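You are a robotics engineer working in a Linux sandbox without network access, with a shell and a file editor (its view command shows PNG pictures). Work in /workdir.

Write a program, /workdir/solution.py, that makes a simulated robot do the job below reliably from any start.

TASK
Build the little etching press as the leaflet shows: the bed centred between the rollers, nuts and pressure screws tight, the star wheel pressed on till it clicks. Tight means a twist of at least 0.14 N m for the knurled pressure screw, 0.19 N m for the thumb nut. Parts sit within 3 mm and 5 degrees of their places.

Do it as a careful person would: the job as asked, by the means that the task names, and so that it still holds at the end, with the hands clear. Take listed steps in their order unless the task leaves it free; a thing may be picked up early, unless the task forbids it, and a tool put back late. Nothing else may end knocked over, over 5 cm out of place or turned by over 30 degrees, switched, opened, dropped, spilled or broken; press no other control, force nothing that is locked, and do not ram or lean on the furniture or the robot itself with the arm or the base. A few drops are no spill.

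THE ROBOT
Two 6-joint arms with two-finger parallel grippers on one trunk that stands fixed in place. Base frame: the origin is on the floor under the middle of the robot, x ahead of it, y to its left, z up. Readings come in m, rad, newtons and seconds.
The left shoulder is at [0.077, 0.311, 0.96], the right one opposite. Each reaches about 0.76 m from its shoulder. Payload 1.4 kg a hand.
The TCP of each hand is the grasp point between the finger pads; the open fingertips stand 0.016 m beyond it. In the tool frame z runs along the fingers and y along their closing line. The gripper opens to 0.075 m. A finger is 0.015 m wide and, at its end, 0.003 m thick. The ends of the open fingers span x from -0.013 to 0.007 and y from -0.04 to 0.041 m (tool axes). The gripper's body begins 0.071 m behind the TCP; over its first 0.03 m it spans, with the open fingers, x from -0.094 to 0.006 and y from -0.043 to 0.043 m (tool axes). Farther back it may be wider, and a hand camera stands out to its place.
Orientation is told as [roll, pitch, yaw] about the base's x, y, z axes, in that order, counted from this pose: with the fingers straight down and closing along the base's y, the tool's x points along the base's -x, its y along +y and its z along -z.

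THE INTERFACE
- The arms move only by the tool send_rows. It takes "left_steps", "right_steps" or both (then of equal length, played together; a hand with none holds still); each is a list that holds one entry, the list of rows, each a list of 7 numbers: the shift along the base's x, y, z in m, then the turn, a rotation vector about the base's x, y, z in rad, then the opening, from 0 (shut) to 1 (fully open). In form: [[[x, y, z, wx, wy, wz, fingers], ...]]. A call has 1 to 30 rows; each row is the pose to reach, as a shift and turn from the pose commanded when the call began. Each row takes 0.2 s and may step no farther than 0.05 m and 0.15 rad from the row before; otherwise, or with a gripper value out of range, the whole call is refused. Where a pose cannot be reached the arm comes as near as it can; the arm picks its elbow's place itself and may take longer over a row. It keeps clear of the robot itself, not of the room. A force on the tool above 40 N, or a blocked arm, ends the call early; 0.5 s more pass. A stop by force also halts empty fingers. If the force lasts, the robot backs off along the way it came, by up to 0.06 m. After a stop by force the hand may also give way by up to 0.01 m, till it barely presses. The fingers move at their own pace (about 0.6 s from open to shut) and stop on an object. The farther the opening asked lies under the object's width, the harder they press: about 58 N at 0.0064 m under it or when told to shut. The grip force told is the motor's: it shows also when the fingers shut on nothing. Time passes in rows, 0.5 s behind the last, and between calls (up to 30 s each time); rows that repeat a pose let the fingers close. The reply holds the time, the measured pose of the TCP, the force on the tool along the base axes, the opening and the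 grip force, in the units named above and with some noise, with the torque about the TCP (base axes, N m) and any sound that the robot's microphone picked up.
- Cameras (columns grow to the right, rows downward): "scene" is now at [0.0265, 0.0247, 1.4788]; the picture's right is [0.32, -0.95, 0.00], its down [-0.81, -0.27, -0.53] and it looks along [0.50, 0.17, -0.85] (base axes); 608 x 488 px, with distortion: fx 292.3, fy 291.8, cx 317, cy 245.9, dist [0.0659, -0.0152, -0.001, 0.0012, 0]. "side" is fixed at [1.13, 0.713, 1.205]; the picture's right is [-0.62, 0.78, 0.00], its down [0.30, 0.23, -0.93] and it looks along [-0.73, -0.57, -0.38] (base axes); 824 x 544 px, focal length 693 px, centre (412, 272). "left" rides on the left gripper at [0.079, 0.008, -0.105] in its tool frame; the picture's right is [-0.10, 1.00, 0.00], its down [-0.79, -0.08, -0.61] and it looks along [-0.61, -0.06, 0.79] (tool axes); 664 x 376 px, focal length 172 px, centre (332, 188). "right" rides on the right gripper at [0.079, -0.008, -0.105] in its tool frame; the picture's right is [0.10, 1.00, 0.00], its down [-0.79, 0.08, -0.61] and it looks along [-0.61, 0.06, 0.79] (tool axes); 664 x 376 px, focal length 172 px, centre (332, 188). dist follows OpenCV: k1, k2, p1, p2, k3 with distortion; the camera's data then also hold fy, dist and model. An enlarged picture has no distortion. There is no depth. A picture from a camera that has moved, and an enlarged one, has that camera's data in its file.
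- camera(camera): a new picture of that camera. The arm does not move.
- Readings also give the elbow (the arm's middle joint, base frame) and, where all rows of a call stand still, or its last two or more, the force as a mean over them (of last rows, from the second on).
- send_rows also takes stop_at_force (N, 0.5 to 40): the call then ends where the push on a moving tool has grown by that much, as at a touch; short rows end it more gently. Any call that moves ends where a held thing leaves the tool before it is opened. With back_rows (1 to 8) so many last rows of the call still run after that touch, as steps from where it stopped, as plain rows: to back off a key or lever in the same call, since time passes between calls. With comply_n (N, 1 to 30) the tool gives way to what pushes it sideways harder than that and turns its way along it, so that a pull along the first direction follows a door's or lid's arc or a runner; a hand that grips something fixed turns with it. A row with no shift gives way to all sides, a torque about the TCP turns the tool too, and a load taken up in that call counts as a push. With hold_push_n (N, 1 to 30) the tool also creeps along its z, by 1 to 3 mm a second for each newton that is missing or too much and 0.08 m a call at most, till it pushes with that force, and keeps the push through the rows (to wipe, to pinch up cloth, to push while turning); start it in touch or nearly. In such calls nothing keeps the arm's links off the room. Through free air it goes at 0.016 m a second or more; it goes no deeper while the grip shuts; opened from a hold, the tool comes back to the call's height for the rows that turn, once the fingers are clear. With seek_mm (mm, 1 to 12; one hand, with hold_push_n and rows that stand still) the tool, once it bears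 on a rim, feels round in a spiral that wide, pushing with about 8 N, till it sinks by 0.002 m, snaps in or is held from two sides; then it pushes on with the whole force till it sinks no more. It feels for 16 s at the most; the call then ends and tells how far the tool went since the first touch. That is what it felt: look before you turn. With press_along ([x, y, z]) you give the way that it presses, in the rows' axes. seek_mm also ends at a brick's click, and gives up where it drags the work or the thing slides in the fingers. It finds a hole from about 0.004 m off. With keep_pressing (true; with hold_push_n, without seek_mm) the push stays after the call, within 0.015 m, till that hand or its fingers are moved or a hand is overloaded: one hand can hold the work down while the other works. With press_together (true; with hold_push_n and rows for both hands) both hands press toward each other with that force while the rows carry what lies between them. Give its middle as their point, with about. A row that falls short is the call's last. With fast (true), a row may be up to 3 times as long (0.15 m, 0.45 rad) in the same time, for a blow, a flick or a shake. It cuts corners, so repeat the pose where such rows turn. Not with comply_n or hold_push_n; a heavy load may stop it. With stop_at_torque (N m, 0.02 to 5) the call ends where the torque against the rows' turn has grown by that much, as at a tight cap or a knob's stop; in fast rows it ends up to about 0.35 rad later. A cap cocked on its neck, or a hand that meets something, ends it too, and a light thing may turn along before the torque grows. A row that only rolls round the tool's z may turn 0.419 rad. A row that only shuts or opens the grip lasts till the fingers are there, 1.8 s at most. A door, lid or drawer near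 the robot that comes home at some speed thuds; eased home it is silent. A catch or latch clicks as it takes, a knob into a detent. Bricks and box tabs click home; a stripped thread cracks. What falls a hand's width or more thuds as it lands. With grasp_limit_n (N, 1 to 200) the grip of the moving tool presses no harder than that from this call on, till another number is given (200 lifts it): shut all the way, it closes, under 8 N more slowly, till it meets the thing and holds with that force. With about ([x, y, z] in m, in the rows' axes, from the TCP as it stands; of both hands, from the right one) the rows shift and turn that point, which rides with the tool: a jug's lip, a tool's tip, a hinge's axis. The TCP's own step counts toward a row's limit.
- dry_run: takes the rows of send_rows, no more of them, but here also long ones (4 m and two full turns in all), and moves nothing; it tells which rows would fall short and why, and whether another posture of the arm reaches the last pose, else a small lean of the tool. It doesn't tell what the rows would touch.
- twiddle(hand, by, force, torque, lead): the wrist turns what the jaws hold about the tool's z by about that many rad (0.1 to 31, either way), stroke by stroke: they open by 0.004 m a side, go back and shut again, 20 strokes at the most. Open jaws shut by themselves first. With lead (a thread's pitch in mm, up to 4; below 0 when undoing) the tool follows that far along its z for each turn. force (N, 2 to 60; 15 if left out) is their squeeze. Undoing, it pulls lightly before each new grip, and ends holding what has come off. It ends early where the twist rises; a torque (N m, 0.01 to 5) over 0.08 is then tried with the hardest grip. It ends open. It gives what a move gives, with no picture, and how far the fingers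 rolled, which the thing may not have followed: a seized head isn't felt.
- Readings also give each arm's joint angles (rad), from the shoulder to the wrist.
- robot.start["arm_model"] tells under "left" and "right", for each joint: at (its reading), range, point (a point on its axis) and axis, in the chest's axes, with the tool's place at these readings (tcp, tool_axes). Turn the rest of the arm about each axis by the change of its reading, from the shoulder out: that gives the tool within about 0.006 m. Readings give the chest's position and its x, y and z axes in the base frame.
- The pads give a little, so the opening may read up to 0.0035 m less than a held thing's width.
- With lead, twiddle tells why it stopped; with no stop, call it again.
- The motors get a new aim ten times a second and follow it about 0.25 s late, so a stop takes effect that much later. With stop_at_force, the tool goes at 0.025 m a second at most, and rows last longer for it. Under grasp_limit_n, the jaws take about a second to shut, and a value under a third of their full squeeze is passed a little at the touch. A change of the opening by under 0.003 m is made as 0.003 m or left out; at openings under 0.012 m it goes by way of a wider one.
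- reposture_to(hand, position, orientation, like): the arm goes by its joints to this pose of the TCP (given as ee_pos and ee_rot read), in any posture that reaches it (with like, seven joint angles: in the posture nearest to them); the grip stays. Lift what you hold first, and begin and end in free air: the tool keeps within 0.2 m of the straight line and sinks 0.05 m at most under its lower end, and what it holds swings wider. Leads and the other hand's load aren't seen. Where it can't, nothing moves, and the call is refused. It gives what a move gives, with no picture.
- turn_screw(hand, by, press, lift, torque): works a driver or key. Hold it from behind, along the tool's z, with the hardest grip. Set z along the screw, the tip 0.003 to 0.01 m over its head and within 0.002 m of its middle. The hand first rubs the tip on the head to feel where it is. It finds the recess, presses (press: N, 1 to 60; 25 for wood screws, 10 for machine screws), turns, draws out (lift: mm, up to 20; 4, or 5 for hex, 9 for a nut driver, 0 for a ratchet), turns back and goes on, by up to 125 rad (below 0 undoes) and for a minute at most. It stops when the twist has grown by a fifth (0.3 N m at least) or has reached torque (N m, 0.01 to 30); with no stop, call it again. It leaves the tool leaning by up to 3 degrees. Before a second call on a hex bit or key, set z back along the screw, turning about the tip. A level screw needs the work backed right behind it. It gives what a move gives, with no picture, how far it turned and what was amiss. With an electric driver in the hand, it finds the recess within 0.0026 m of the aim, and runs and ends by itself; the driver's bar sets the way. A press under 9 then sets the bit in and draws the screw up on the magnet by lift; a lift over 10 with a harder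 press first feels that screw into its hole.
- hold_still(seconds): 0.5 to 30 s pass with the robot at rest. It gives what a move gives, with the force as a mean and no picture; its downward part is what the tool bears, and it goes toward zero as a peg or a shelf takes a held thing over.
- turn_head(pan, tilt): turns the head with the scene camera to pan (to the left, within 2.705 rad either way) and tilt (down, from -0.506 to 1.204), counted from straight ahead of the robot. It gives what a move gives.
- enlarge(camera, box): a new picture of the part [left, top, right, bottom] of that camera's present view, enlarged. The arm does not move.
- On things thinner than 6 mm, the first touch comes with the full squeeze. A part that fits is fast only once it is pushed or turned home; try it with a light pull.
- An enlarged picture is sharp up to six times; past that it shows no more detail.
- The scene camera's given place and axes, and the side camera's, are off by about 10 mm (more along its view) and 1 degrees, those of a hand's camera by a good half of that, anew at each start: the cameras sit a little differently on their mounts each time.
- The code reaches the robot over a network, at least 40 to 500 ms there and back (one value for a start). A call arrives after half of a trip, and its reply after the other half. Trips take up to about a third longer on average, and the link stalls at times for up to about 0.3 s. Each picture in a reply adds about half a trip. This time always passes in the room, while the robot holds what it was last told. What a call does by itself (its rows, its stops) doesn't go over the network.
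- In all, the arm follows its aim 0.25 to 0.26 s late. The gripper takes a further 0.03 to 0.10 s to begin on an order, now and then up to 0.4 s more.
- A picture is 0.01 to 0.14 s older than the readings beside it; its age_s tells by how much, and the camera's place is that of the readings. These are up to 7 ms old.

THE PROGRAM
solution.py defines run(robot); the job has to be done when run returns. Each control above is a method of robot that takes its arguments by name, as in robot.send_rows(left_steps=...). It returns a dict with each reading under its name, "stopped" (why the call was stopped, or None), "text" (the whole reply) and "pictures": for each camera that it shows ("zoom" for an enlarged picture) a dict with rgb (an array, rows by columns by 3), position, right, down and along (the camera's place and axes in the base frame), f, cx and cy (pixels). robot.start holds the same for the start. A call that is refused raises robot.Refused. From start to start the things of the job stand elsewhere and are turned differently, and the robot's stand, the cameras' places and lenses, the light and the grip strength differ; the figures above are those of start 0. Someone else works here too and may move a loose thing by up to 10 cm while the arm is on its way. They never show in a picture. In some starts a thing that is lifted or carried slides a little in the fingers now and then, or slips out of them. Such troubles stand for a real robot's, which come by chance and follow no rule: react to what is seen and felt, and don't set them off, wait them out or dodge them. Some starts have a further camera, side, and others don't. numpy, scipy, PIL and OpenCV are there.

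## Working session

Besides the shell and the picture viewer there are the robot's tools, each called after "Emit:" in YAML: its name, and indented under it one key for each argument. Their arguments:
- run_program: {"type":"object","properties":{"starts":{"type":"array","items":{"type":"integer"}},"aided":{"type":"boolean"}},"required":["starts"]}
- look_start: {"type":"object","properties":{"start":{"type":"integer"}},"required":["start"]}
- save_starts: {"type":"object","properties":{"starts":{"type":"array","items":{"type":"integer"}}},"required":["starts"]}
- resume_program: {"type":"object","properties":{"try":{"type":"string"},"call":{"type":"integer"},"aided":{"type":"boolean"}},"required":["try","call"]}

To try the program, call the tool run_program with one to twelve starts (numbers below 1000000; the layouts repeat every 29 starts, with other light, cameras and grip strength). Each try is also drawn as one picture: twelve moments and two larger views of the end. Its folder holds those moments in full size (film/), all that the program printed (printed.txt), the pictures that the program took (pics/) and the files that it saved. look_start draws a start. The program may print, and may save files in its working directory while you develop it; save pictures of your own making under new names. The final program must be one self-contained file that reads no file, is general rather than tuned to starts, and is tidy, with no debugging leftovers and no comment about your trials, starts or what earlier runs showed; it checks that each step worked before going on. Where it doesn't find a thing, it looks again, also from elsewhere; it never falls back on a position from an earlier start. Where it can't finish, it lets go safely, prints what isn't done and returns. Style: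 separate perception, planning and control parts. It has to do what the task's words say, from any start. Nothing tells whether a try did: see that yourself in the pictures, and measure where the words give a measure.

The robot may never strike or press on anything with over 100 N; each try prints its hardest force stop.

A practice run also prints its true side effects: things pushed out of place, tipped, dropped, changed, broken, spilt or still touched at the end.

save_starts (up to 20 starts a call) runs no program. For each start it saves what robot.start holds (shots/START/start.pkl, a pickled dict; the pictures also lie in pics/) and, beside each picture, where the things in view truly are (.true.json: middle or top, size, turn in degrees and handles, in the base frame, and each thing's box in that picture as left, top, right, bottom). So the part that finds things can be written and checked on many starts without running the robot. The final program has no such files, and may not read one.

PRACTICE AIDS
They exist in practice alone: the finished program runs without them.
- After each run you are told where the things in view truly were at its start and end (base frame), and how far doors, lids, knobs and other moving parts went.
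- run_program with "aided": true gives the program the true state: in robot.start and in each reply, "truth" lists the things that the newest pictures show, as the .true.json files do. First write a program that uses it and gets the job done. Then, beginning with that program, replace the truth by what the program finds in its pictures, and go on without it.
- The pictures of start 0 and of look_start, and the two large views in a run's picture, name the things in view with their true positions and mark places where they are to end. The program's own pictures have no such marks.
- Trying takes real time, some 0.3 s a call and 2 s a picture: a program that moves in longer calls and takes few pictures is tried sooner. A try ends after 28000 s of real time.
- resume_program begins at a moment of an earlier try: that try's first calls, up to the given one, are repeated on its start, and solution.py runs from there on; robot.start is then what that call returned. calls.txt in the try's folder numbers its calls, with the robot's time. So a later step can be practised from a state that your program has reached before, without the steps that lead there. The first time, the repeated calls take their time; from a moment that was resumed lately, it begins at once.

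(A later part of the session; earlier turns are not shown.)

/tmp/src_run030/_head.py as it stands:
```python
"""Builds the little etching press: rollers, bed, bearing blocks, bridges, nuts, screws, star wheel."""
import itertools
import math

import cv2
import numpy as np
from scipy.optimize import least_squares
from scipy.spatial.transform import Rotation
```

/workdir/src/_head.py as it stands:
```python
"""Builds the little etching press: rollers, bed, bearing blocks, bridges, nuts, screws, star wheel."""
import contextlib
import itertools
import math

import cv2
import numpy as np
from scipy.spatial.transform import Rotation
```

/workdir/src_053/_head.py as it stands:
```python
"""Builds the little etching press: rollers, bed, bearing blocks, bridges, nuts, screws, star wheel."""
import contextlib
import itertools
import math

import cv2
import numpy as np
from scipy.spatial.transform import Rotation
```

Emit:
run_program:
  starts: [172,178,179,180,181,182,183,184,185,186]

```text
start 172: the program ran to its end; ended at 1985 s after 999 calls; force stops 0; side effects: none; picture: runs/061_start172/film.png
truly, at the start (base frame, m): press stand middle [0.519, 0.198, 0.825], turned -96.0 degrees; long drive roller middle [0.448, 0.529, 0.765], turned -4.0 degrees; short pressure roller middle [0.524, 0.522, 0.765], turned 157.0 degrees; press bed middle [0.513, 0.372, 0.751], turned -90.0 degrees; bearing block middle [0.354, 0.258, 0.754], turned -73.0 degrees; bridge middle [0.668, 0.624, 0.748], turned 143.0 degrees; bearing block middle [0.633, 0.001, 0.754], turned -88.0 degrees; bridge middle [0.701, 0.422, 0.748], turned 69.0 degrees; knurled pressure screw middle [0.566, -0.177, 0.768], turned -118.0 degrees; thumb nut middle [0.314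, 0.025, 0.747], turned -82.0 degrees; thumb nut middle [0.453, -0.137, 0.747], turned -98.0 degrees; knurled pressure screw middle [0.537, -0.23, 0.768], turned -118.0 degrees; thumb nut middle [0.386, -0.156, 0.747], turned -79.0 degrees; thumb nut middle [0.319, -0.134, 0.747], turned -106.0 degrees; star wheel middle [0.455, 0.009, 0.754], turned -57.0 degrees; roller cradle middle [0.487, 0.531, 0.747], turned -104.0 degrees
truly, at the end (base frame, m): press stand middle [0.519, 0.198, 0.825], turned -96.0 degrees; long drive roller middle [0.517, 0.187, 0.812], turned -6.0 degrees; short pressure roller middle [0.519, 0.198, 0.854], turned -6.0 degrees; press bed middle [0.519, 0.199, 0.841], turned -96.0 degrees; bearing block middle [0.525, 0.257, 0.874], turned -96.0 degrees; bridge middle [0.512, 0.139, 0.898], turned 84.0 degrees; bearing block middle [0.513, 0.139, 0.874], turned -96.0 degrees; bridge middle [0.525, 0.257, 0.898], turned 84.0 degrees; knurled pressure screw middle [0.525, 0.257, 0.914], turned -57.0 degrees; thumb nut middle [0.481, 0.261, 0.909], turned 7.0 degrees; thumb nut middle [0.469, 0.144, 0.909], turned -81.0 degrees; knurled pressure screw middle [0.512, 0.139, 0.914], turned -62.0 degrees; thumb nut middle [0.556, 0.134, 0.909], turned -30.0 degrees; thumb nut middle [0.569, 0.252, 0.909], turned -35.0 degrees; star wheel middle [0.51, 0.114, 0.812], turned 174.0 degrees; roller cradle middle [0.487, 0.531, 0.747], turned -104.0 degrees
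trouble: the bridge is not in the hand
the press is built

start 178: the program ran to its end; ended at 1809 s after 1052 calls; force stops 0; side effects: none; picture: runs/061_start178/film.png
truly, at the start (base frame, m): press stand middle [0.474, 0.035, 0.825], turned -86.0 degrees; long drive roller middle [0.38, 0.364, 0.765], turned 8.0 degrees; short pressure roller middle [0.456, 0.374, 0.765], turned 169.0 degrees; press bed middle [0.485, 0.183, 0.751], turned -94.0 degrees; bearing block middle [0.392, -0.449, 0.754], turned 28.0 degrees; bridge middle [0.623, 0.456, 0.748], turned 160.0 degrees; bearing block middle [0.315, 0.012, 0.754], turned -49.0 degrees; bridge middle [0.677, 0.108, 0.748], turned 152.0 degrees; knurled pressure screw middle [0.565, -0.325, 0.768], turned -98.0 degrees; thumb nut middle [0.381, -0.229, 0.747], turned -61.0 degrees; thumb nut middle [0.43, -0.227, 0.747], turned -88.0 degrees; knurled pressure screw middle [0.557, -0.384, 0.768], turned -98.0 degrees; thumb nut middle [0.317, -0.247, 0.747], turned -120.0 degrees; thumb nut middle [0.473, -0.299, 0.747], turned 83.0 degrees; star wheel middle [0.563, -0.15, 0.754], turned -44.0 degrees; roller cradle middle [0.418, 0.375, 0.747], turned -92.0 degrees
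truly, at the end (base frame, m): press stand middle [0.474, 0.035, 0.825], turned -86.0 degrees; long drive roller middle [0.475, 0.024, 0.812], turned 4.0 degrees; short pressure roller middle [0.474, 0.036, 0.854], turned 4.0 degrees; press bed middle [0.474, 0.036, 0.841], turned -86.0 degrees; bearing block middle [0.479, -0.024, 0.874], turned 94.0 degrees; bridge middle [0.471, 0.094, 0.898], turned 94.0 degrees; bearing block middle [0.47, 0.094, 0.874], turned -86.0 degrees; bridge middle [0.478, -0.025, 0.898], turned 94.0 degrees; knurled pressure screw middle [0.471, 0.094, 0.914], turned -44.0 degrees; thumb nut middle [0.522, -0.021, 0.909], turned -67.0 degrees; thumb nut middle [0.435, -0.027, 0.909], turned -77.0 degrees; knurled pressure screw middle [0.478, -0.025, 0.914], turned -31.0 degrees; thumb nut middle [0.514, 0.096, 0.909], turned -45.0 degrees; thumb nut middle [0.426, 0.09, 0.909], turned 101.0 degrees; star wheel middle [0.48, -0.049, 0.812], turned -176.0 degrees; roller cradle middle [0.417, 0.375, 0.747], turned -92.0 degrees
the press is built

start 179: the program ran to its end; ended at 1941 s after 1118 calls; force stops 0; side effects: none; picture: runs/061_start179/film.png
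truly, at the start (base frame, m): press stand middle [0.544, 0.152, 0.825], turned -88.0 degrees; long drive roller middle [0.451, 0.44, 0.765], turned 15.0 degrees; short pressure roller middle [0.526, 0.459, 0.765], turned 176.0 degrees; press bed middle [0.542, 0.292, 0.751], turned -88.0 degrees; bearing block middle [0.378, -0.008, 0.754], turned 40.0 degrees; bridge middle [0.358, 0.377, 0.748], turned 18.0 degrees; bearing block middle [0.683, -0.039, 0.754], turned -37.0 degrees; bridge middle [0.686, 0.204, 0.748], turned 1.0 degrees; knurled pressure screw middle [0.713, -0.156, 0.768], turned -69.0 degrees; thumb nut middle [0.404, -0.098, 0.747], turned -101.0 degrees; thumb nut middle [0.559, -0.17, 0.747], turned -74.0 degrees; knurled pressure screw middle [0.734, -0.212, 0.768], turned -69.0 degrees; thumb nut middle [0.544, -0.257, 0.747], turned -67.0 degrees; thumb nut middle [0.601, -0.258, 0.747], turned -67.0 degrees; star wheel middle [0.55, -0.038, 0.754], turned -159.0 degrees; roller cradle middle [0.488, 0.456, 0.747], turned -85.0 degrees
truly, at the end (base frame, m): press stand middle [0.544, 0.129, 0.825], turned -88.0 degrees; long drive roller middle [0.544, 0.119, 0.812], turned 2.0 degrees; short pressure roller middle [0.544, 0.129, 0.854], turned 2.0 degrees; press bed middle [0.543, 0.129, 0.841], turned -89.0 degrees; bearing block middle [0.542, 0.188, 0.874], turned 92.0 degrees; bridge middle [0.542, 0.188, 0.898], turned 92.0 degrees; bearing block middle [0.546, 0.07, 0.874], turned -88.0 degrees; bridge middle [0.546, 0.071, 0.898], turned -88.0 degrees; knurled pressure screw middle [0.542, 0.188, 0.914], turned -32.0 degrees; thumb nut middle [0.586, 0.19, 0.909], turned -44.0 degrees; thumb nut middle [0.502, 0.069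, 0.909], turned -61.0 degrees; knurled pressure screw middle [0.546, 0.071, 0.914], turned -23.0 degrees; thumb nut middle [0.59, 0.072, 0.909], turned -33.0 degrees; thumb nut middle [0.498, 0.187, 0.909], turned -52.0 degrees; star wheel middle [0.547, 0.045, 0.812], turned -178.0 degrees; roller cradle middle [0.487, 0.456, 0.747], turned -85.0 degrees
trouble: the bed is not where it was
the press is built

start 180: the program ran to its end; ended at 1990 s after 1150 calls; force stops 0; side effects: none; picture: runs/061_start180/film.png
truly, at the start (base frame, m): press stand middle [0.445, 0.034, 0.825], turned -93.0 degrees; long drive roller middle [0.483, 0.375, 0.765], turned 24.0 degrees; short pressure roller middle [0.554, 0.405, 0.765], turned -176.0 degrees; press bed middle [0.448, 0.214, 0.751], turned -84.0 degrees; bearing block middle [0.374, -0.08, 0.754], turned -96.0 degrees; bridge middle [0.643, 0.162, 0.748], turned -162.0 degrees; bearing block middle [0.4, -0.412, 0.754], turned 57.0 degrees; bridge middle [0.686, 0.287, 0.748], turned 111.0 degrees; knurled pressure screw middle [0.519, -0.318, 0.768], turned -70.0 degrees; thumb nut middle [0.43, -0.195, 0.747], turned -113.0 degrees; thumb nut middle [0.438, -0.26, 0.747], turned -77.0 degrees; knurled pressure screw middle [0.54, -0.375, 0.768], turned -70.0 degrees; thumb nut middle [0.321, -0.222, 0.747], turned -73.0 degrees; thumb nut middle [0.37, -0.296, 0.747], turned -93.0 degrees; star wheel middle [0.552, -0.176, 0.754], turned -35.0 degrees; roller cradle middle [0.517, 0.396, 0.747], turned -76.0 degrees
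truly, at the end (base frame, m): press stand middle [0.445, 0.034, 0.825], turned -93.0 degrees; long drive roller middle [0.445, 0.023, 0.812], turned -3.0 degrees; short pressure roller middle [0.445, 0.034, 0.854], turned -3.0 degrees; press bed middle [0.446, 0.035, 0.841], turned -93.0 degrees; bearing block middle [0.442, -0.025, 0.874], turned -93.0 degrees; bridge middle [0.442, -0.026, 0.898], turned -93.0 degrees; bearing block middle [0.448, 0.093, 0.874], turned 87.0 degrees; bridge middle [0.449, 0.093, 0.898], turned 87.0 degrees; knurled pressure screw middle [0.449, 0.093, 0.914], turned 0.0 degrees; thumb nut middle [0.398, -0.023, 0.909], turned -105.0 degrees; thumb nut middle [0.405, 0.095, 0.909], turned -59.0 degrees; knurled pressure screw middle [0.442, -0.026, 0.914], turned -19.0 degrees; thumb nut middle [0.492, 0.09, 0.909], turned -13.0 degrees; thumb nut middle [0.486, -0.028, 0.909], turned -109.0 degrees; star wheel middle [0.44, -0.05, 0.812], turned 0.0 degrees; screw holder middle [0.525, -0.346, 0.75], turned -69.0 degrees
trouble: the thumb nut does not get tight
the press is built

start 181: the program ran to its end; ended at 1970 s after 1096 calls; force stops 0; side effects: none; picture: runs/061_start181/film.png
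truly, at the start (base frame, m): press stand middle [0.534, 0.077, 0.825], turned -87.0 degrees; long drive roller middle [0.376, 0.412, 0.765], turned 0.0 degrees; short pressure roller middle [0.453, 0.41, 0.765], turned 160.0 degrees; press bed middle [0.457, 0.244, 0.751], turned -102.0 degrees; bearing block middle [0.323, -0.235, 0.754], turned 115.0 degrees; bridge middle [0.609, 0.406, 0.748], turned -35.0 degrees; bearing block middle [0.593, -0.266, 0.754], turned 109.0 degrees; bridge middle [0.543, 0.556, 0.748], turned 55.0 degrees; knurled pressure screw middle [0.537, -0.223, 0.768], turned -91.0 degrees; thumb nut middle [0.381, -0.229, 0.747], turned -95.0 degrees; thumb nut middle [0.43, -0.144, 0.747], turned -83.0 degrees; knurled pressure screw middle [0.536, -0.283, 0.768], turned -91.0 degrees; thumb nut middle [0.384, -0.163, 0.747], turned -93.0 degrees; thumb nut middle [0.433, -0.318, 0.747], turned -83.0 degrees; star wheel middle [0.591, -0.115, 0.754], turned -178.0 degrees; roller cradle middle [0.416, 0.417, 0.747], turned -100.0 degrees
truly, at the end (base frame, m): press stand middle [0.534, 0.075, 0.825], turned -89.0 degrees; long drive roller middle [0.534, 0.064, 0.812], turned 1.0 degrees; short pressure roller middle [0.534, 0.076, 0.854], turned 1.0 degrees; press bed middle [0.533, 0.075, 0.841], turned -89.0 degrees; bearing block middle [0.532, 0.134, 0.874], turned 91.0 degrees; bridge middle [0.532, 0.134, 0.898], turned -88.0 degrees; bearing block middle [0.535, 0.016, 0.874], turned 91.0 degrees; bridge middle [0.534, 0.016, 0.898], turned 91.0 degrees; knurled pressure screw middle [0.534, 0.016, 0.914], turned -41.0 degrees; thumb nut middle [0.491, 0.015, 0.909], turned -87.0 degrees; thumb nut middle [0.579, 0.017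, 0.909], turned -63.0 degrees; knurled pressure screw middle [0.532, 0.134, 0.914], turned -45.0 degrees; thumb nut middle [0.576, 0.135, 0.909], turned -54.0 degrees; thumb nut middle [0.488, 0.133, 0.909], turned -75.0 degrees; star wheel middle [0.535, -0.009, 0.812], turned -179.0 degrees; roller cradle middle [0.415, 0.417, 0.747], turned -100.0 degrees
trouble: the thumb nut is not where it was
the press is built

start 182: the program ran to its end; ended at 1991 s after 1104 calls; force stops 0; side effects: none; picture: runs/061_start182/film.png
truly, at the start (base frame, m): press stand middle [0.5, -0.031, 0.825], turned -92.0 degrees; long drive roller middle [0.375, 0.349, 0.765], turned -20.0 degrees; short pressure roller middle [0.446, 0.322, 0.765], turned 141.0 degrees; press bed middle [0.447, 0.137, 0.751], turned -97.0 degrees; bearing block middle [0.337, 0.014, 0.754], turned 77.0 degrees; bridge middle [0.564, 0.447, 0.748], turned -25.0 degrees; bearing block middle [0.328, -0.225, 0.754], turned -1.0 degrees; bridge middle [0.632, 0.16, 0.748], turned -154.0 degrees; knurled pressure screw middle [0.548, -0.365, 0.768], turned -77.0 degrees; thumb nut middle [0.391, -0.338, 0.747], turned 110.0 degrees; thumb nut middle [0.441, -0.328, 0.747], turned -96.0 degrees; knurled pressure screw middle [0.562, -0.423, 0.768], turned -77.0 degrees; thumb nut middle [0.448, -0.448, 0.747], turned -58.0 degrees; thumb nut middle [0.355, -0.395, 0.747], turned -98.0 degrees; star wheel middle [0.491, -0.204, 0.754], turned -46.0 degrees; roller cradle middle [0.413, 0.341, 0.747], turned -120.0 degrees
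truly, at the end (base frame, m): press stand middle [0.499, -0.032, 0.825], turned -92.0 degrees; long drive roller middle [0.499, -0.042, 0.812], turned -3.0 degrees; short pressure roller middle [0.499, -0.031, 0.854], turned -2.0 degrees; press bed middle [0.5, -0.031, 0.841], turned -93.0 degrees; bearing block middle [0.502, 0.027, 0.874], turned 88.0 degrees; bridge middle [0.502, 0.027, 0.898], turned -93.0 degrees; bearing block middle [0.497, -0.09, 0.874], turned -92.0 degrees; bridge middle [0.496, -0.092, 0.898], turned -92.0 degrees; knurled pressure screw middle [0.502, 0.027, 0.914], turned -30.0 degrees; thumb nut middle [0.545, 0.025, 0.909], turned 127.0 degrees; thumb nut middle [0.453, -0.089, 0.909], turned -168.0 degrees; knurled pressure screw middle [0.496, -0.092, 0.914], turned -10.0 degrees; thumb nut middle [0.541, -0.093, 0.909], turned -50.0 degrees; thumb nut middle [0.458, 0.029, 0.909], turned -107.0 degrees; star wheel middle [0.495, -0.116, 0.812], turned 177.0 degrees; roller cradle middle [0.413, 0.341, 0.747], turned -119.0 degrees
trouble: the thumb nut is not where it was
the press is built

start 183: the program ran to its end; ended at 1865 s after 1146 calls; force stops 0; side effects: none; picture: runs/061_start183/film.png
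truly, at the start (base frame, m): press stand middle [0.579, 0.079, 0.825], turned -85.0 degrees; long drive roller middle [0.388, 0.402, 0.765], turned 12.0 degrees; short pressure roller middle [0.463, 0.415, 0.765], turned 172.0 degrees; press bed middle [0.515, 0.232, 0.751], turned -88.0 degrees; bearing block middle [0.378, 0.037, 0.754], turned -92.0 degrees; bridge middle [0.768, 0.449, 0.748], turned -104.0 degrees; bearing block middle [0.371, -0.323, 0.754], turned 84.0 degrees; bridge middle [0.593, 0.475, 0.748], turned 39.0 degrees; knurled pressure screw middle [0.562, -0.208, 0.768], turned -80.0 degrees; thumb nut middle [0.465, -0.14, 0.747], turned 178.0 degrees; thumb nut middle [0.362, -0.207, 0.747], turned -97.0 degrees; knurled pressure screw middle [0.572, -0.267, 0.768], turned -80.0 degrees; thumb nut middle [0.429, -0.296, 0.747], turned -69.0 degrees; thumb nut middle [0.503, -0.267, 0.747], turned -70.0 degrees; star wheel middle [0.617, -0.098, 0.754], turned -1.0 degrees; roller cradle middle [0.425, 0.414, 0.747], turned -89.0 degrees
truly, at the end (base frame, m): press stand middle [0.579, 0.079, 0.825], turned -85.0 degrees; long drive roller middle [0.58, 0.068, 0.812], turned 5.0 degrees; short pressure roller middle [0.579, 0.08, 0.854], turned 5.0 degrees; press bed middle [0.578, 0.079, 0.841], turned -85.0 degrees; bearing block middle [0.585, 0.021, 0.874], turned -85.0 degrees; bridge middle [0.584, 0.02, 0.898], turned -85.0 degrees; bearing block middle [0.574, 0.138, 0.874], turned -85.0 degrees; bridge middle [0.574, 0.138, 0.898], turned 95.0 degrees; knurled pressure screw middle [0.574, 0.138, 0.914], turned -21.0 degrees; thumb nut middle [0.629, 0.024, 0.909], turned -148.0 degrees; thumb nut middle [0.618, 0.142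, 0.909], turned -48.0 degrees; knurled pressure screw middle [0.584, 0.02, 0.914], turned -35.0 degrees; thumb nut middle [0.541, 0.016, 0.909], turned -59.0 degrees; thumb nut middle [0.53, 0.134, 0.909], turned -61.0 degrees; star wheel middle [0.587, -0.005, 0.812], turned 5.0 degrees; roller cradle middle [0.425, 0.415, 0.747], turned -89.0 degrees
the press is built

start 184: the program ran to its end; ended at 1920 s after 960 calls; force stops 0; side effects: none; picture: runs/061_start184/film.png
truly, at the start (base frame, m): press stand middle [0.404, 0.039, 0.825], turned -98.0 degrees; long drive roller middle [0.293, 0.355, 0.765], turned -2.0 degrees; short pressure roller middle [0.37, 0.35, 0.765], turned 159.0 degrees; press bed middle [0.408, 0.192, 0.751], turned -92.0 degrees; bearing block middle [0.387, -0.415, 0.754], turned -73.0 degrees; bridge middle [0.642, 0.142, 0.748], turned -13.0 degrees; bearing block middle [0.611, -0.005, 0.754], turned 133.0 degrees; bridge middle [0.514, 0.361, 0.748], turned 113.0 degrees; knurled pressure screw middle [0.496, -0.293, 0.768], turned -99.0 degrees; thumb nut middle [0.262, -0.143, 0.747], turned -110.0 degrees; thumb nut middle [0.369, -0.285, 0.747], turned -92.0 degrees; knurled pressure screw middle [0.487, -0.352, 0.768], turned -99.0 degrees; thumb nut middle [0.292, -0.296, 0.747], turned -98.0 degrees; thumb nut middle [0.378, -0.366, 0.747], turned -62.0 degrees; star wheel middle [0.423, -0.147, 0.754], turned -50.0 degrees; roller cradle middle [0.333, 0.358, 0.747], turned -102.0 degrees
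truly, at the end (base frame, m): press stand middle [0.404, 0.039, 0.825], turned -98.0 degrees; long drive roller middle [0.402, 0.028, 0.812], turned -8.0 degrees; short pressure roller middle [0.404, 0.039, 0.854], turned 172.0 degrees; press bed middle [0.403, 0.04, 0.841], turned 81.0 degrees; bearing block middle [0.395, -0.019, 0.874], turned -98.0 degrees; bridge middle [0.395, -0.02, 0.898], turned 82.0 degrees; bearing block middle [0.412, 0.098, 0.874], turned 82.0 degrees; bridge middle [0.412, 0.098, 0.898], turned 82.0 degrees; knurled pressure screw middle [0.395, -0.02, 0.914], turned -46.0 degrees; thumb nut middle [0.456, 0.091, 0.909], turned -39.0 degrees; thumb nut middle [0.439, -0.026, 0.909], turned -87.0 degrees; knurled pressure screw middle [0.412, 0.098, 0.914], turned -33.0 degrees; thumb nut middle [0.369, 0.104, 0.909], turned -154.0 degrees; thumb nut middle [0.352, -0.013, 0.909], turned -72.0 degrees; star wheel middle [0.392, -0.044, 0.812], turned -8.0 degrees; roller cradle middle [0.332, 0.359, 0.747], turned -102.0 degrees
trouble: the thumb nut is not where it was
the press is built

start 185: the program ran to its end; ended at 1860 s after 1102 calls; force stops 0; side effects: none; picture: runs/061_start185/film.png
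truly, at the start (base frame, m): press stand middle [0.493, 0.095, 0.825], turned -99.0 degrees; long drive roller middle [0.478, 0.439, 0.765], turned -12.0 degrees; short pressure roller middle [0.553, 0.421, 0.765], turned 148.0 degrees; press bed middle [0.482, 0.248, 0.751], turned -91.0 degrees; bearing block middle [0.317, -0.195, 0.754], turned 46.0 degrees; bridge middle [0.728, 0.448, 0.748], turned -9.0 degrees; bearing block middle [0.315, 0.145, 0.754], turned 109.0 degrees; bridge middle [0.664, 0.262, 0.748], turned -21.0 degrees; knurled pressure screw middle [0.552, -0.258, 0.768], turned -70.0 degrees; thumb nut middle [0.338, -0.072, 0.747], turned -84.0 degrees; thumb nut middle [0.38, -0.214, 0.747], turned 157.0 degrees; knurled pressure screw middle [0.573, -0.314, 0.768], turned -70.0 degrees; thumb nut middle [0.391, -0.154, 0.747], turned 174.0 degrees; thumb nut middle [0.443, -0.204, 0.747], turned -61.0 degrees; star wheel middle [0.576, -0.097, 0.754], turned -45.0 degrees; roller cradle middle [0.518, 0.435, 0.747], turned -113.0 degrees
truly, at the end (base frame, m): press stand middle [0.493, 0.09, 0.825], turned -101.0 degrees; long drive roller middle [0.491, 0.08, 0.812], turned -11.0 degrees; short pressure roller middle [0.493, 0.091, 0.854], turned -11.0 degrees; press bed middle [0.493, 0.092, 0.841], turned -101.0 degrees; bearing block middle [0.481, 0.033, 0.874], turned 79.0 degrees; bridge middle [0.481, 0.032, 0.898], turned -101.0 degrees; bearing block middle [0.504, 0.149, 0.874], turned 79.0 degrees; bridge middle [0.504, 0.148, 0.898], turned -101.0 degrees; knurled pressure screw middle [0.504, 0.148, 0.914], turned -30.0 degrees; thumb nut middle [0.547, 0.14, 0.909], turned -39.0 degrees; thumb nut middle [0.438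, 0.041, 0.909], turned 156.0 degrees; knurled pressure screw middle [0.481, 0.032, 0.914], turned -3.0 degrees; thumb nut middle [0.525, 0.024, 0.909], turned -147.0 degrees; thumb nut middle [0.461, 0.157, 0.909], turned -17.0 degrees; star wheel middle [0.476, 0.008, 0.812], turned 169.0 degrees; roller cradle middle [0.518, 0.435, 0.747], turned -112.0 degrees
the press is built

start 186: the program ran to its end; ended at 2067 s after 1191 calls; force stops 0; side effects: none; picture: runs/061_start186/film.png
truly, at the start (base frame, m): press stand middle [0.56, 0.033, 0.825], turned 93.0 degrees; long drive roller middle [0.344, 0.372, 0.765], turned 8.0 degrees; short pressure roller middle [0.42, 0.381, 0.765], turned 169.0 degrees; press bed middle [0.486, 0.192, 0.751], turned -96.0 degrees; bearing block middle [0.534, -0.338, 0.754], turned 172.0 degrees; bridge middle [0.674, 0.351, 0.748], turned -143.0 degrees; bearing block middle [0.39, -0.098, 0.754], turned -33.0 degrees; bridge middle [0.538, 0.359, 0.748], turned 20.0 degrees; knurled pressure screw middle [0.643, -0.287, 0.768], turned -80.0 degrees; thumb nut middle [0.399, -0.193, 0.747], turned -16.0 degrees; thumb nut middle [0.316, -0.24, 0.747], turned -89.0 degrees; knurled pressure screw middle [0.654, -0.346, 0.768], turned -80.0 degrees; thumb nut middle [0.419, -0.378, 0.747], turned -102.0 degrees; thumb nut middle [0.373, -0.267, 0.747], turned 9.0 degrees; star wheel middle [0.532, -0.143, 0.754], turned -45.0 degrees; roller cradle middle [0.382, 0.383, 0.747], turned -92.0 degrees
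truly, at the end (base frame, m): press stand middle [0.559, 0.036, 0.825], turned 95.0 degrees; long drive roller middle [0.559, 0.025, 0.812], turned 5.0 degrees; short pressure roller middle [0.558, 0.037, 0.854], turned 5.0 degrees; press bed middle [0.56, 0.037, 0.841], turned -86.0 degrees; bearing block middle [0.554, 0.095, 0.874], turned 95.0 degrees; bridge middle [0.563, -0.023, 0.898], turned 95.0 degrees; bearing block middle [0.564, -0.022, 0.874], turned -85.0 degrees; bridge middle [0.555, 0.095, 0.898], turned 95.0 degrees; knurled pressure screw middle [0.555, 0.095, 0.914], turned -35.0 degrees; thumb nut middle [0.607, -0.019, 0.909], turned 13.0 degrees; thumb nut middle [0.598, 0.098, 0.909], turned -25.0 degrees; knurled pressure screw middle [0.563, -0.023, 0.914], turned -37.0 degrees; thumb nut middle [0.51, 0.091, 0.909], turned -4.0 degrees; thumb nut middle [0.52, -0.026, 0.909], turned 22.0 degrees; star wheel middle [0.565, -0.048, 0.812], turned 5.0 degrees; roller cradle middle [0.381, 0.383, 0.747], turned -92.0 degrees
trouble: the thumb nut is not where it was
the press is built
```

```bash
cd /workdir; ls; diff -r src src_060 && echo same; cat solution.py | head -30; cat dev/make.py
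```

```text
dev
pics
runs
shots
solution.py
src
src_053
src_056
src_060
start0
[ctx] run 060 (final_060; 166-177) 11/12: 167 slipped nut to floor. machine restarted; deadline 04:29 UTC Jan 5
[ctx] solution.py = dev stub again for run 061 (172,178-188); restore with dev/make.py; do NOT tune carry routes to slip timing
same
import sys; sys.path.insert(0,'/workdir/dev')
import harness
def run(robot): harness.main(robot)
"""builds the self-contained solution from src/"""
import glob,re,ast,sys,collections
parts=[open('/workdir/src/_head.py').read()]+[open(f).read() for f in sorted(glob.glob('/workdir/src/[a-z]_*.py'))]
s='\n\n\n'.join(p.strip('\n') for p in parts)+'\n'
s=''.join(l for l in s.splitlines(True) if not re.match(r'\s*(log|truth)\(',l))
out=[];lines=s.splitlines(True);i=0
while i<len(lines):
    l=lines[i]
    if l.rstrip().endswith('# resume'):
        ind=len(l)-len(l.lstrip());i+=1
        while lines[i].strip() and len(lines[i])-len(lines[i].lstrip())>ind: out.append(lines[i][4:]);i+=1
        continue
    out.append(l);i+=1
s=''.join(out);tree=ast.parse(s)
open(sys.argv[1] if len(sys.argv)>1 else '/tmp/final.py','w').write(s)
uses=collections.Counter(n.id for n in ast.walk(tree) if isinstance(n,ast.Name) and isinstance(n.ctx,ast.Load))
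uses.update(n.attr for n in ast.walk(tree) if isinstance(n,ast.Attribute) and isinstance(n.ctx,ast.Load))
for n in ast.walk(tree):
    if isinstance(n,(ast.FunctionDef,ast.ClassDef)) and not uses[n.name] and not n.name.startswith('__') and n.name!='run': print('unused def',n.name)
    if isinstance(n,ast.Attribute) and isinstance(n.ctx,ast.Store) and not uses[n.attr]: print('unused attr',n.attr)
    if isinstance(n,ast.FunctionDef):
        loads={m.id for m in ast.walk(n) if isinstance(m,ast.Name) and isinstance(m.ctx,ast.Load)}
        for v in {m.id for m in ast.walk(n) if isinstance(m,ast.Name) and isinstance(m.ctx,ast.Store)}|{a.arg for a in n.args.args}:
            if v not in loads and v not in('_','self'): print('unused local',n.name,v)
for n in tree.body:
    for m in ast.walk(n) if isinstance(n,ast.Assign) else ():
        if isinstance(m,ast.Name) and isinstance(m.ctx,ast.Store) and not uses[m.id]: print('unused global',m.id)
    for a in n.names if isinstance(n,(ast.Import,ast.ImportFrom)) else ():
        if not uses[a.asname or a.name]: print('unused import',a.name)
import builtins
g={};exec(compile(s,'final','exec'),g)
stores={m.id for m in ast.walk(tree) if isinstance(m,ast.Name) and not isinstance(m.ctx,ast.Load)}|{m.arg for m in ast.walk(tree) if isinstance(m,ast.arg)}|{m.name for m in ast.walk(tree) if isinstance(m,(ast.FunctionDef,ast.ExceptHandler))}
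print('undefined',{m.id for m in ast.walk(tree) if isinstance(m,ast.Name)}-stores-set(g)-set(dir(builtins)))
print(len(s.splitlines()),'lines; long:',[k+1 for k,l in enumerate(s.splitlines()) if len(l)>122])
```

```bash
cd /workdir; wc -l src/*; cat src/m_threads.py
```

```text
     8 src/_head.py
   218 src/a_geometry.py
   106 src/b_mesh.py
   229 src/c_parts.py
   183 src/d_edges.py
    75 src/e_calibration.py
   155 src/f_bench.py
   353 src/g_eyes.py
   143 src/h_room.py
   390 src/i_plans.py
   160 src/k_arm.py
   362 src/l_worker.py
   223 src/m_threads.py
   107 src/n_wheel.py
   149 src/o_job.py
  2861 total
# ======================================================================================
# Control: nuts and screws. The wrist can't stand over them, so the whole hand swings about the thread.
# ======================================================================================
class Thread:
    """The pitch, how far over its seat it takes hold and from where on it surely hasn't (mm), and the tight twist."""

    def __init__(self, pitch, catch, amiss, tight):
        self.pitch, self.catch, self.amiss, self.tight = pitch / 1000, catch / 1000, amiss / 1000, tight


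THREADS = {NUT: Thread(1.0, 6.2, 8, 0.19), SCREW: Thread(1.25, 6.7, 10, 0.14)}
QUICK_STEP, TURN_STEP, SLOW_STEP = 0.28, 0.2, 0.13
FIRST_TURN, HOLDING_TURN, SEATED = 45 * DEG, 20 * DEG, 0.001
TURN_GRIP, RESISTANCE = 36, 0.1
FEELING_REACH, IN_THE_MOUTH, THREAD_PLAY = 0.003, 0.0027, 0.0018


def dip_onto_thread(worker, arm, seat, stand):
    """Lets the held nut or screw down from just over its thread, and bears on it lightly."""
    point = arm.grip[:3, 3]
    goal = arm.dipped(arm.tool, point, worker.height(arm, seat, stand) - seat.entry + 0.004)
    for force in (0, 1.5, 3):
        if worker.height(arm, seat, stand) > max(THREADS[seat.kind].catch, seat.entry - 0.003):
            arm.press(goal, point, -force * EZ)
            log('dip', force, worker.offset(arm, seat, stand) * 1000, arm.force)


def feel_for_thread(worker, arm, seat, stand):
    """Draws the held part to and fro over the thread's end until it sinks in or is held from the sides.

    Gives the stand's pose and whether it came to that."""
    point, deep, off = arm.grip[:3, 3], worker.depthward(arm), worker.offset(arm, seat, stand)
    over = moved(arm.tool, deep * (off @ deep) / 2 - off * [1, 1, 0] - 0.001 * EZ)
    for way in (-deep, deep)[::1 if off @ deep > 0 else -1] * 2:
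        if off[2] < seat.entry - IN_THE_MOUTH:
            break
        arm.press(moved(over, FEELING_REACH * way), point, 2 * (way - EZ), 6)
        stand = worker.sight(arm, seat, stand)
        before, off = off, worker.offset(arm, seat, stand)
        log('felt', (off * 1000).round(1), arm.force)
        if norm((off - before)[:2]) < THREAD_PLAY and norm(off[:2]) < FEELING_REACH:
            return stand, True
    return stand, off[2] < seat.entry - IN_THE_MOUTH


def sink_to_thread(worker, arm, seat, turn, stand):
    """Lets a part that is on its stud or in its hole down to where the thread begins; tells whether it got there."""
    thread = THREADS[seat.kind]
    for force in (1.5, 3):
        if worker.height(arm, seat, stand) > thread.amiss - 0.0008:
            goal = moved(stand @ seat.at @ turn @ inverse(arm.grip), (thread.catch - 0.001) * EZ)
            arm.press(goal, arm.grip[:3, 3], -force * EZ)
            stand = worker.sight(arm, seat, stand)
            log('sink', rel(arm, seat, turn, stand), arm.force)
    return worker.height(arm, seat, stand) < thread.amiss


def start_thread(worker, arm):
    """Gives the held part a part of a turn; tells whether there was room for enough of it to take hold."""
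    point, yaw = arm.grip[:3, 3], heading(arm.tool)
    at = pose(position=apply(arm.tool, point))
    stroke = Stroke(worker.bench, arm.chain, arm.held, at, 0, (inverse(pose(rot_z(yaw), at[:3, 3])) @ arm.tool)[None])
    if not (stroke.worth and stroke.end < yaw < stroke.begin + 0.2):
        return False
    postures = arm.chain.joints(stroke.tools(at, swing(yaw, max(stroke.end, yaw - FIRST_TURN), SLOW_STEP)))
    arm.follow(postures, lead=np.array([arm.bend(q, point, -3 * EZ) for q in postures]), free=False)
    log('first turn', (yaw - stroke.end) / DEG)
    return yaw - stroke.end > HOLDING_TURN


def stands_pull(arm):
    """Whether the held part stays down under a light pull."""
    point, before = arm.grip[:3, 3], arm.tool
    free_rise = 0.004 + arm.chain.jacobian(arm.q, point)[2] @ arm.bend(arm.q, point, 3 * EZ)
    arm.press(moved(before, 0.004 * EZ), point, 3 * EZ)
    rise = apply(arm.tool, point)[2] - apply(before, point)[2]
    log('pull', rise * 1000, arm.force, free_rise * 1000)
    return rise < 0.3 * free_rise


def put_on_thread(worker, arm, seat, for_good=True):
    """Stands the held nut or screw on its thread and lets it go; for good, it first gets a part of a turn."""
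    thread, turn = THREADS[seat.kind], worker.bring(arm, seat)
    stand = worker.seen_stand(arm)
    for aside in worker.asides(arm):
        stand = worker.line_up(arm, seat, turn, stand, aside)
        dip_onto_thread(worker, arm, seat, stand)
        stand = worker.sight(arm, seat, stand)
        log('seen', rel(arm, seat, turn, stand))
        stand, found = feel_for_thread(worker, arm, seat, stand)
        if found and sink_to_thread(worker, arm, seat, turn, stand) and not (for_good and start_thread(worker, arm)):
            break
        if for_good and stands_pull(arm):
            break
        if not worker.draw_back(arm, seat, stand):
            break
    else:
        raise Mishap(f"the {seat.kind.name} does not find its thread")
    thing = worker.release(arm, TURN_HOVER * EZ)
    thing.at, thing.fitted = moved(seat.at if for_good else stand @ seat.at, thread.catch * EZ), for_good
    truth(worker, arm, seat, 'released')


class Turner:
    """Runs down and tightens a nut or a screw that is on its thread, with the hand that swings best there."""

    def __init__(self, worker, thing, seat):
        self.worker, self.thing, self.seat, self.thread = worker, thing, seat, THREADS[thing.kind]
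        self.at, grasps = worker.bench.stand @ thing.at, thing.kind.grasps[:len(STEEP_TILTS)]
        self.stroke = max((Stroke(worker.bench, chain, thing, self.at, self.height, grasps)
                           for chain in worker.chains.values()), key=lambda stroke: stroke.worth)
        if not self.stroke.worth:
            raise Mishap(f"no hand can turn the {thing.kind.name}")
        self.arm, self.opening = worker.arms[self.stroke.hand], thing.kind.width + TURN_SPARE + 0.002
        self.middle, self.span = (self.stroke.begin + self.stroke.end) / 2, self.stroke.begin - self.stroke.end
        self.idle, self.deeper = [0.06], 0.0
        log('stroke', self.arm.hand, self.stroke.begin/DEG, self.stroke.end/DEG, math.acos(-self.stroke.grasp[2,2])/DEG)

    @property
    def height(self):
        return max(self.thing.at[2, 3] - self.seat.at[2, 3], 0)

    @property
    def barely_on(self):
        return self.height > self.thread.catch - 0.7 * self.thread.pitch

    def look(self, stand=None):
        """Measures where the part is, trusting its distance little; given the stand, how far it is over its seat."""
        kind, eyes = self.thing.kind, self.worker.eyes
        shot = eyes.shot_of(self.arm, kind, moved(self.at, -0.004 * EZ), 0.012)
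        seen = eyes.closely(shot, kind.mesh, self.at, variances([0.0015, 0.0015, 0.003], [0.01, 0.01, 0.001]),
                            shot.screen(self.worker.bench, kind, self.at, [self.thing]), 0.008)
        if seen is None or not eyes.coloured(shot, kind, seen):
            return False
        sight = unit(apply(seen, kind.solids[0][0][:3, 3]) - shot.camera[:3, 3])
        if stand is None:
            self.at = pose(self.at[:3, :3], seen[:3, 3] + 0.6 * sight * (sight @ (self.at - seen)[:3, 3]))
            return True
        nearby = eyes.stand_nearby(shot, stand)
        home = (stand if nearby is None else nearby) @ self.seat.at
        upward = EZ - 0.9 * sight * sight[2]
        height = upward @ (seen - home)[:3, 3] / upward[2]
        self.at, self.thing.at = moved(home, height * EZ), moved(self.seat.at, height * EZ)
        log('height', (apply(inverse(home), seen[:3, 3]) * 1000).round(1), height * 1000)
        return apart(seen, self.at)[0] < 0.008

    def inspect(self):
        """With the hand over the part, measures how far that still has to go."""
        arm = self.arm
        arm.set_fingers(self.opening)
        if apart(arm.tool, self.at)[0] < 0.06:
            arm.straight(moved(arm.tool, TURN_HOVER * EZ), 0.012)
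        self.worker.travel(arm, arm.chain.joints(moved(self.stroke.tools(self.at, self.middle), TURN_HOVER * EZ)))
        stand = self.worker.seen_stand(arm)
        self.at = stand @ self.thing.at
        if not self.look(stand):
            self.worker.bench.things.remove(self.thing)
            raise Mishap(f"the {self.thing.kind.name} is not on its thread")

    def swing_back(self, yaw):
        """Opens the fingers, swings the hand back to a heading and notes how deep the part lies between them."""
        arm = self.arm
        now = self.middle + wrap(heading(arm.tool) - self.middle)
        back = arm.chain.joints(self.stroke.tools(self.at, swing(now, yaw, QUICK_STEP)))
        arm.follow([arm.q, arm.q, *back], self.opening, fast=True)
        log('  back', ((apply(arm.tool, PINCH) - apply(self.stroke.tools(self.at, yaw), PINCH)) * 1000).round(1))
        self.look()
        arm.settle(self.stroke.tools(self.at, yaw), PINCH, slackness((3, 3, 2.5), (4, 4, 15)), 2)
        self.deeper = (apply(arm.tool, PINCH) - self.at[:3, 3]) @ rot_z(yaw)[:, 0]

    def turn(self, begin, end, grip):
        """Grips and turns; returns the twist beyond that of a free turn, or None if the fingers slid off."""
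        arm, slowly = self.arm, self.barely_on
        tools = self.stroke.tools(self.at, swing(begin, end, SLOW_STEP if slowly else TURN_STEP), self.deeper)
        forth = [arm.q] * (3 if arm.opening else 0) + list(arm.chain.joints(tools))
        push = np.array([arm.bend(q, PINCH, -2 * EZ * slowly) for q in forth])
        ran = arm.follow(forth, 0.0, push, free=False, fast=True, grasp_limit_n=grip)
        astray = apply(arm.tool, PINCH) - apply(tools[-1], PINCH)
        log('  forth', (begin - end) / DEG, (astray * 1000).round(1), 'F', arm.force, 'M', arm.moment[2], 'w %.4f' % arm.width, arm.reply[arm.hand + '_grasp_force'], 'h %.1f' % (self.height * 1000))
        truth(self.worker, arm, self.seat, 'turn' if self.height > 0.0003 else 'stop')
        drop = min(self.thread.pitch * (begin - end) / (2 * math.pi), self.height)
        self.at, self.thing.at = moved(self.at, -drop * EZ), moved(self.thing.at, -drop * EZ)
        if not ran or arm.width < self.thing.kind.width - 0.004 or norm(astray[:2]) > 0.009:
            return None
        twist = arm.moment[2] - np.median(self.idle)
        if twist < RESISTANCE:
            self.idle.append(arm.moment[2])
        return twist

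    def turn_until(self, wanted, yaws, grip=TURN_GRIP):
        """One stroke with halts at the headings; tells whether the twist was reached, or gives None."""
        self.swing_back(yaws[0])
        for begin, end in zip(yaws, yaws[1:]):
            twist = self.turn(begin, end, grip)
            if twist is None or twist > wanted:
                return None if twist is None else True
        return False

    def run_down(self):
        """Long strokes, near the seat bit by bit; tells whether the part then resists."""
        a_stroke = self.thread.pitch * self.span / (2 * math.pi)
        for _ in range(int((1.1 * self.height + 0.001) / a_stroke) + 1):
            bits = 1 if self.height > a_stroke + 0.0003 else int(self.span / (35 * DEG)) + 1
            resists = self.turn_until(RESISTANCE, np.linspace(self.stroke.begin, self.stroke.end, bits + 1))
            if resists is not False:
                return bool(resists) or self.height < SEATED
        return False

    def tighten(self):
        """Winds the wrist up in small steps; tells whether the twist got safely over the tight one."""
        yaws = self.middle + np.linspace(1, -1, 8) * min(0.2, self.span / 2)
        return any(self.turn_until(self.thread.tight + 0.07, yaws, grip) for grip in (40, 45, 50))

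    def work(self):
        tight = 0
        for _ in range(8):
            self.inspect()
            if self.height < min(tight, 2.5) * SEATED:
                self.thing.at = self.seat.at
                return
            self.arm.straight(self.stroke.tools(self.at, self.middle), 0.01)
            tight = tight + 1 if self.run_down() and self.tighten() else 0
        raise Mishap(f"the {self.thing.kind.name} does not get tight")
```

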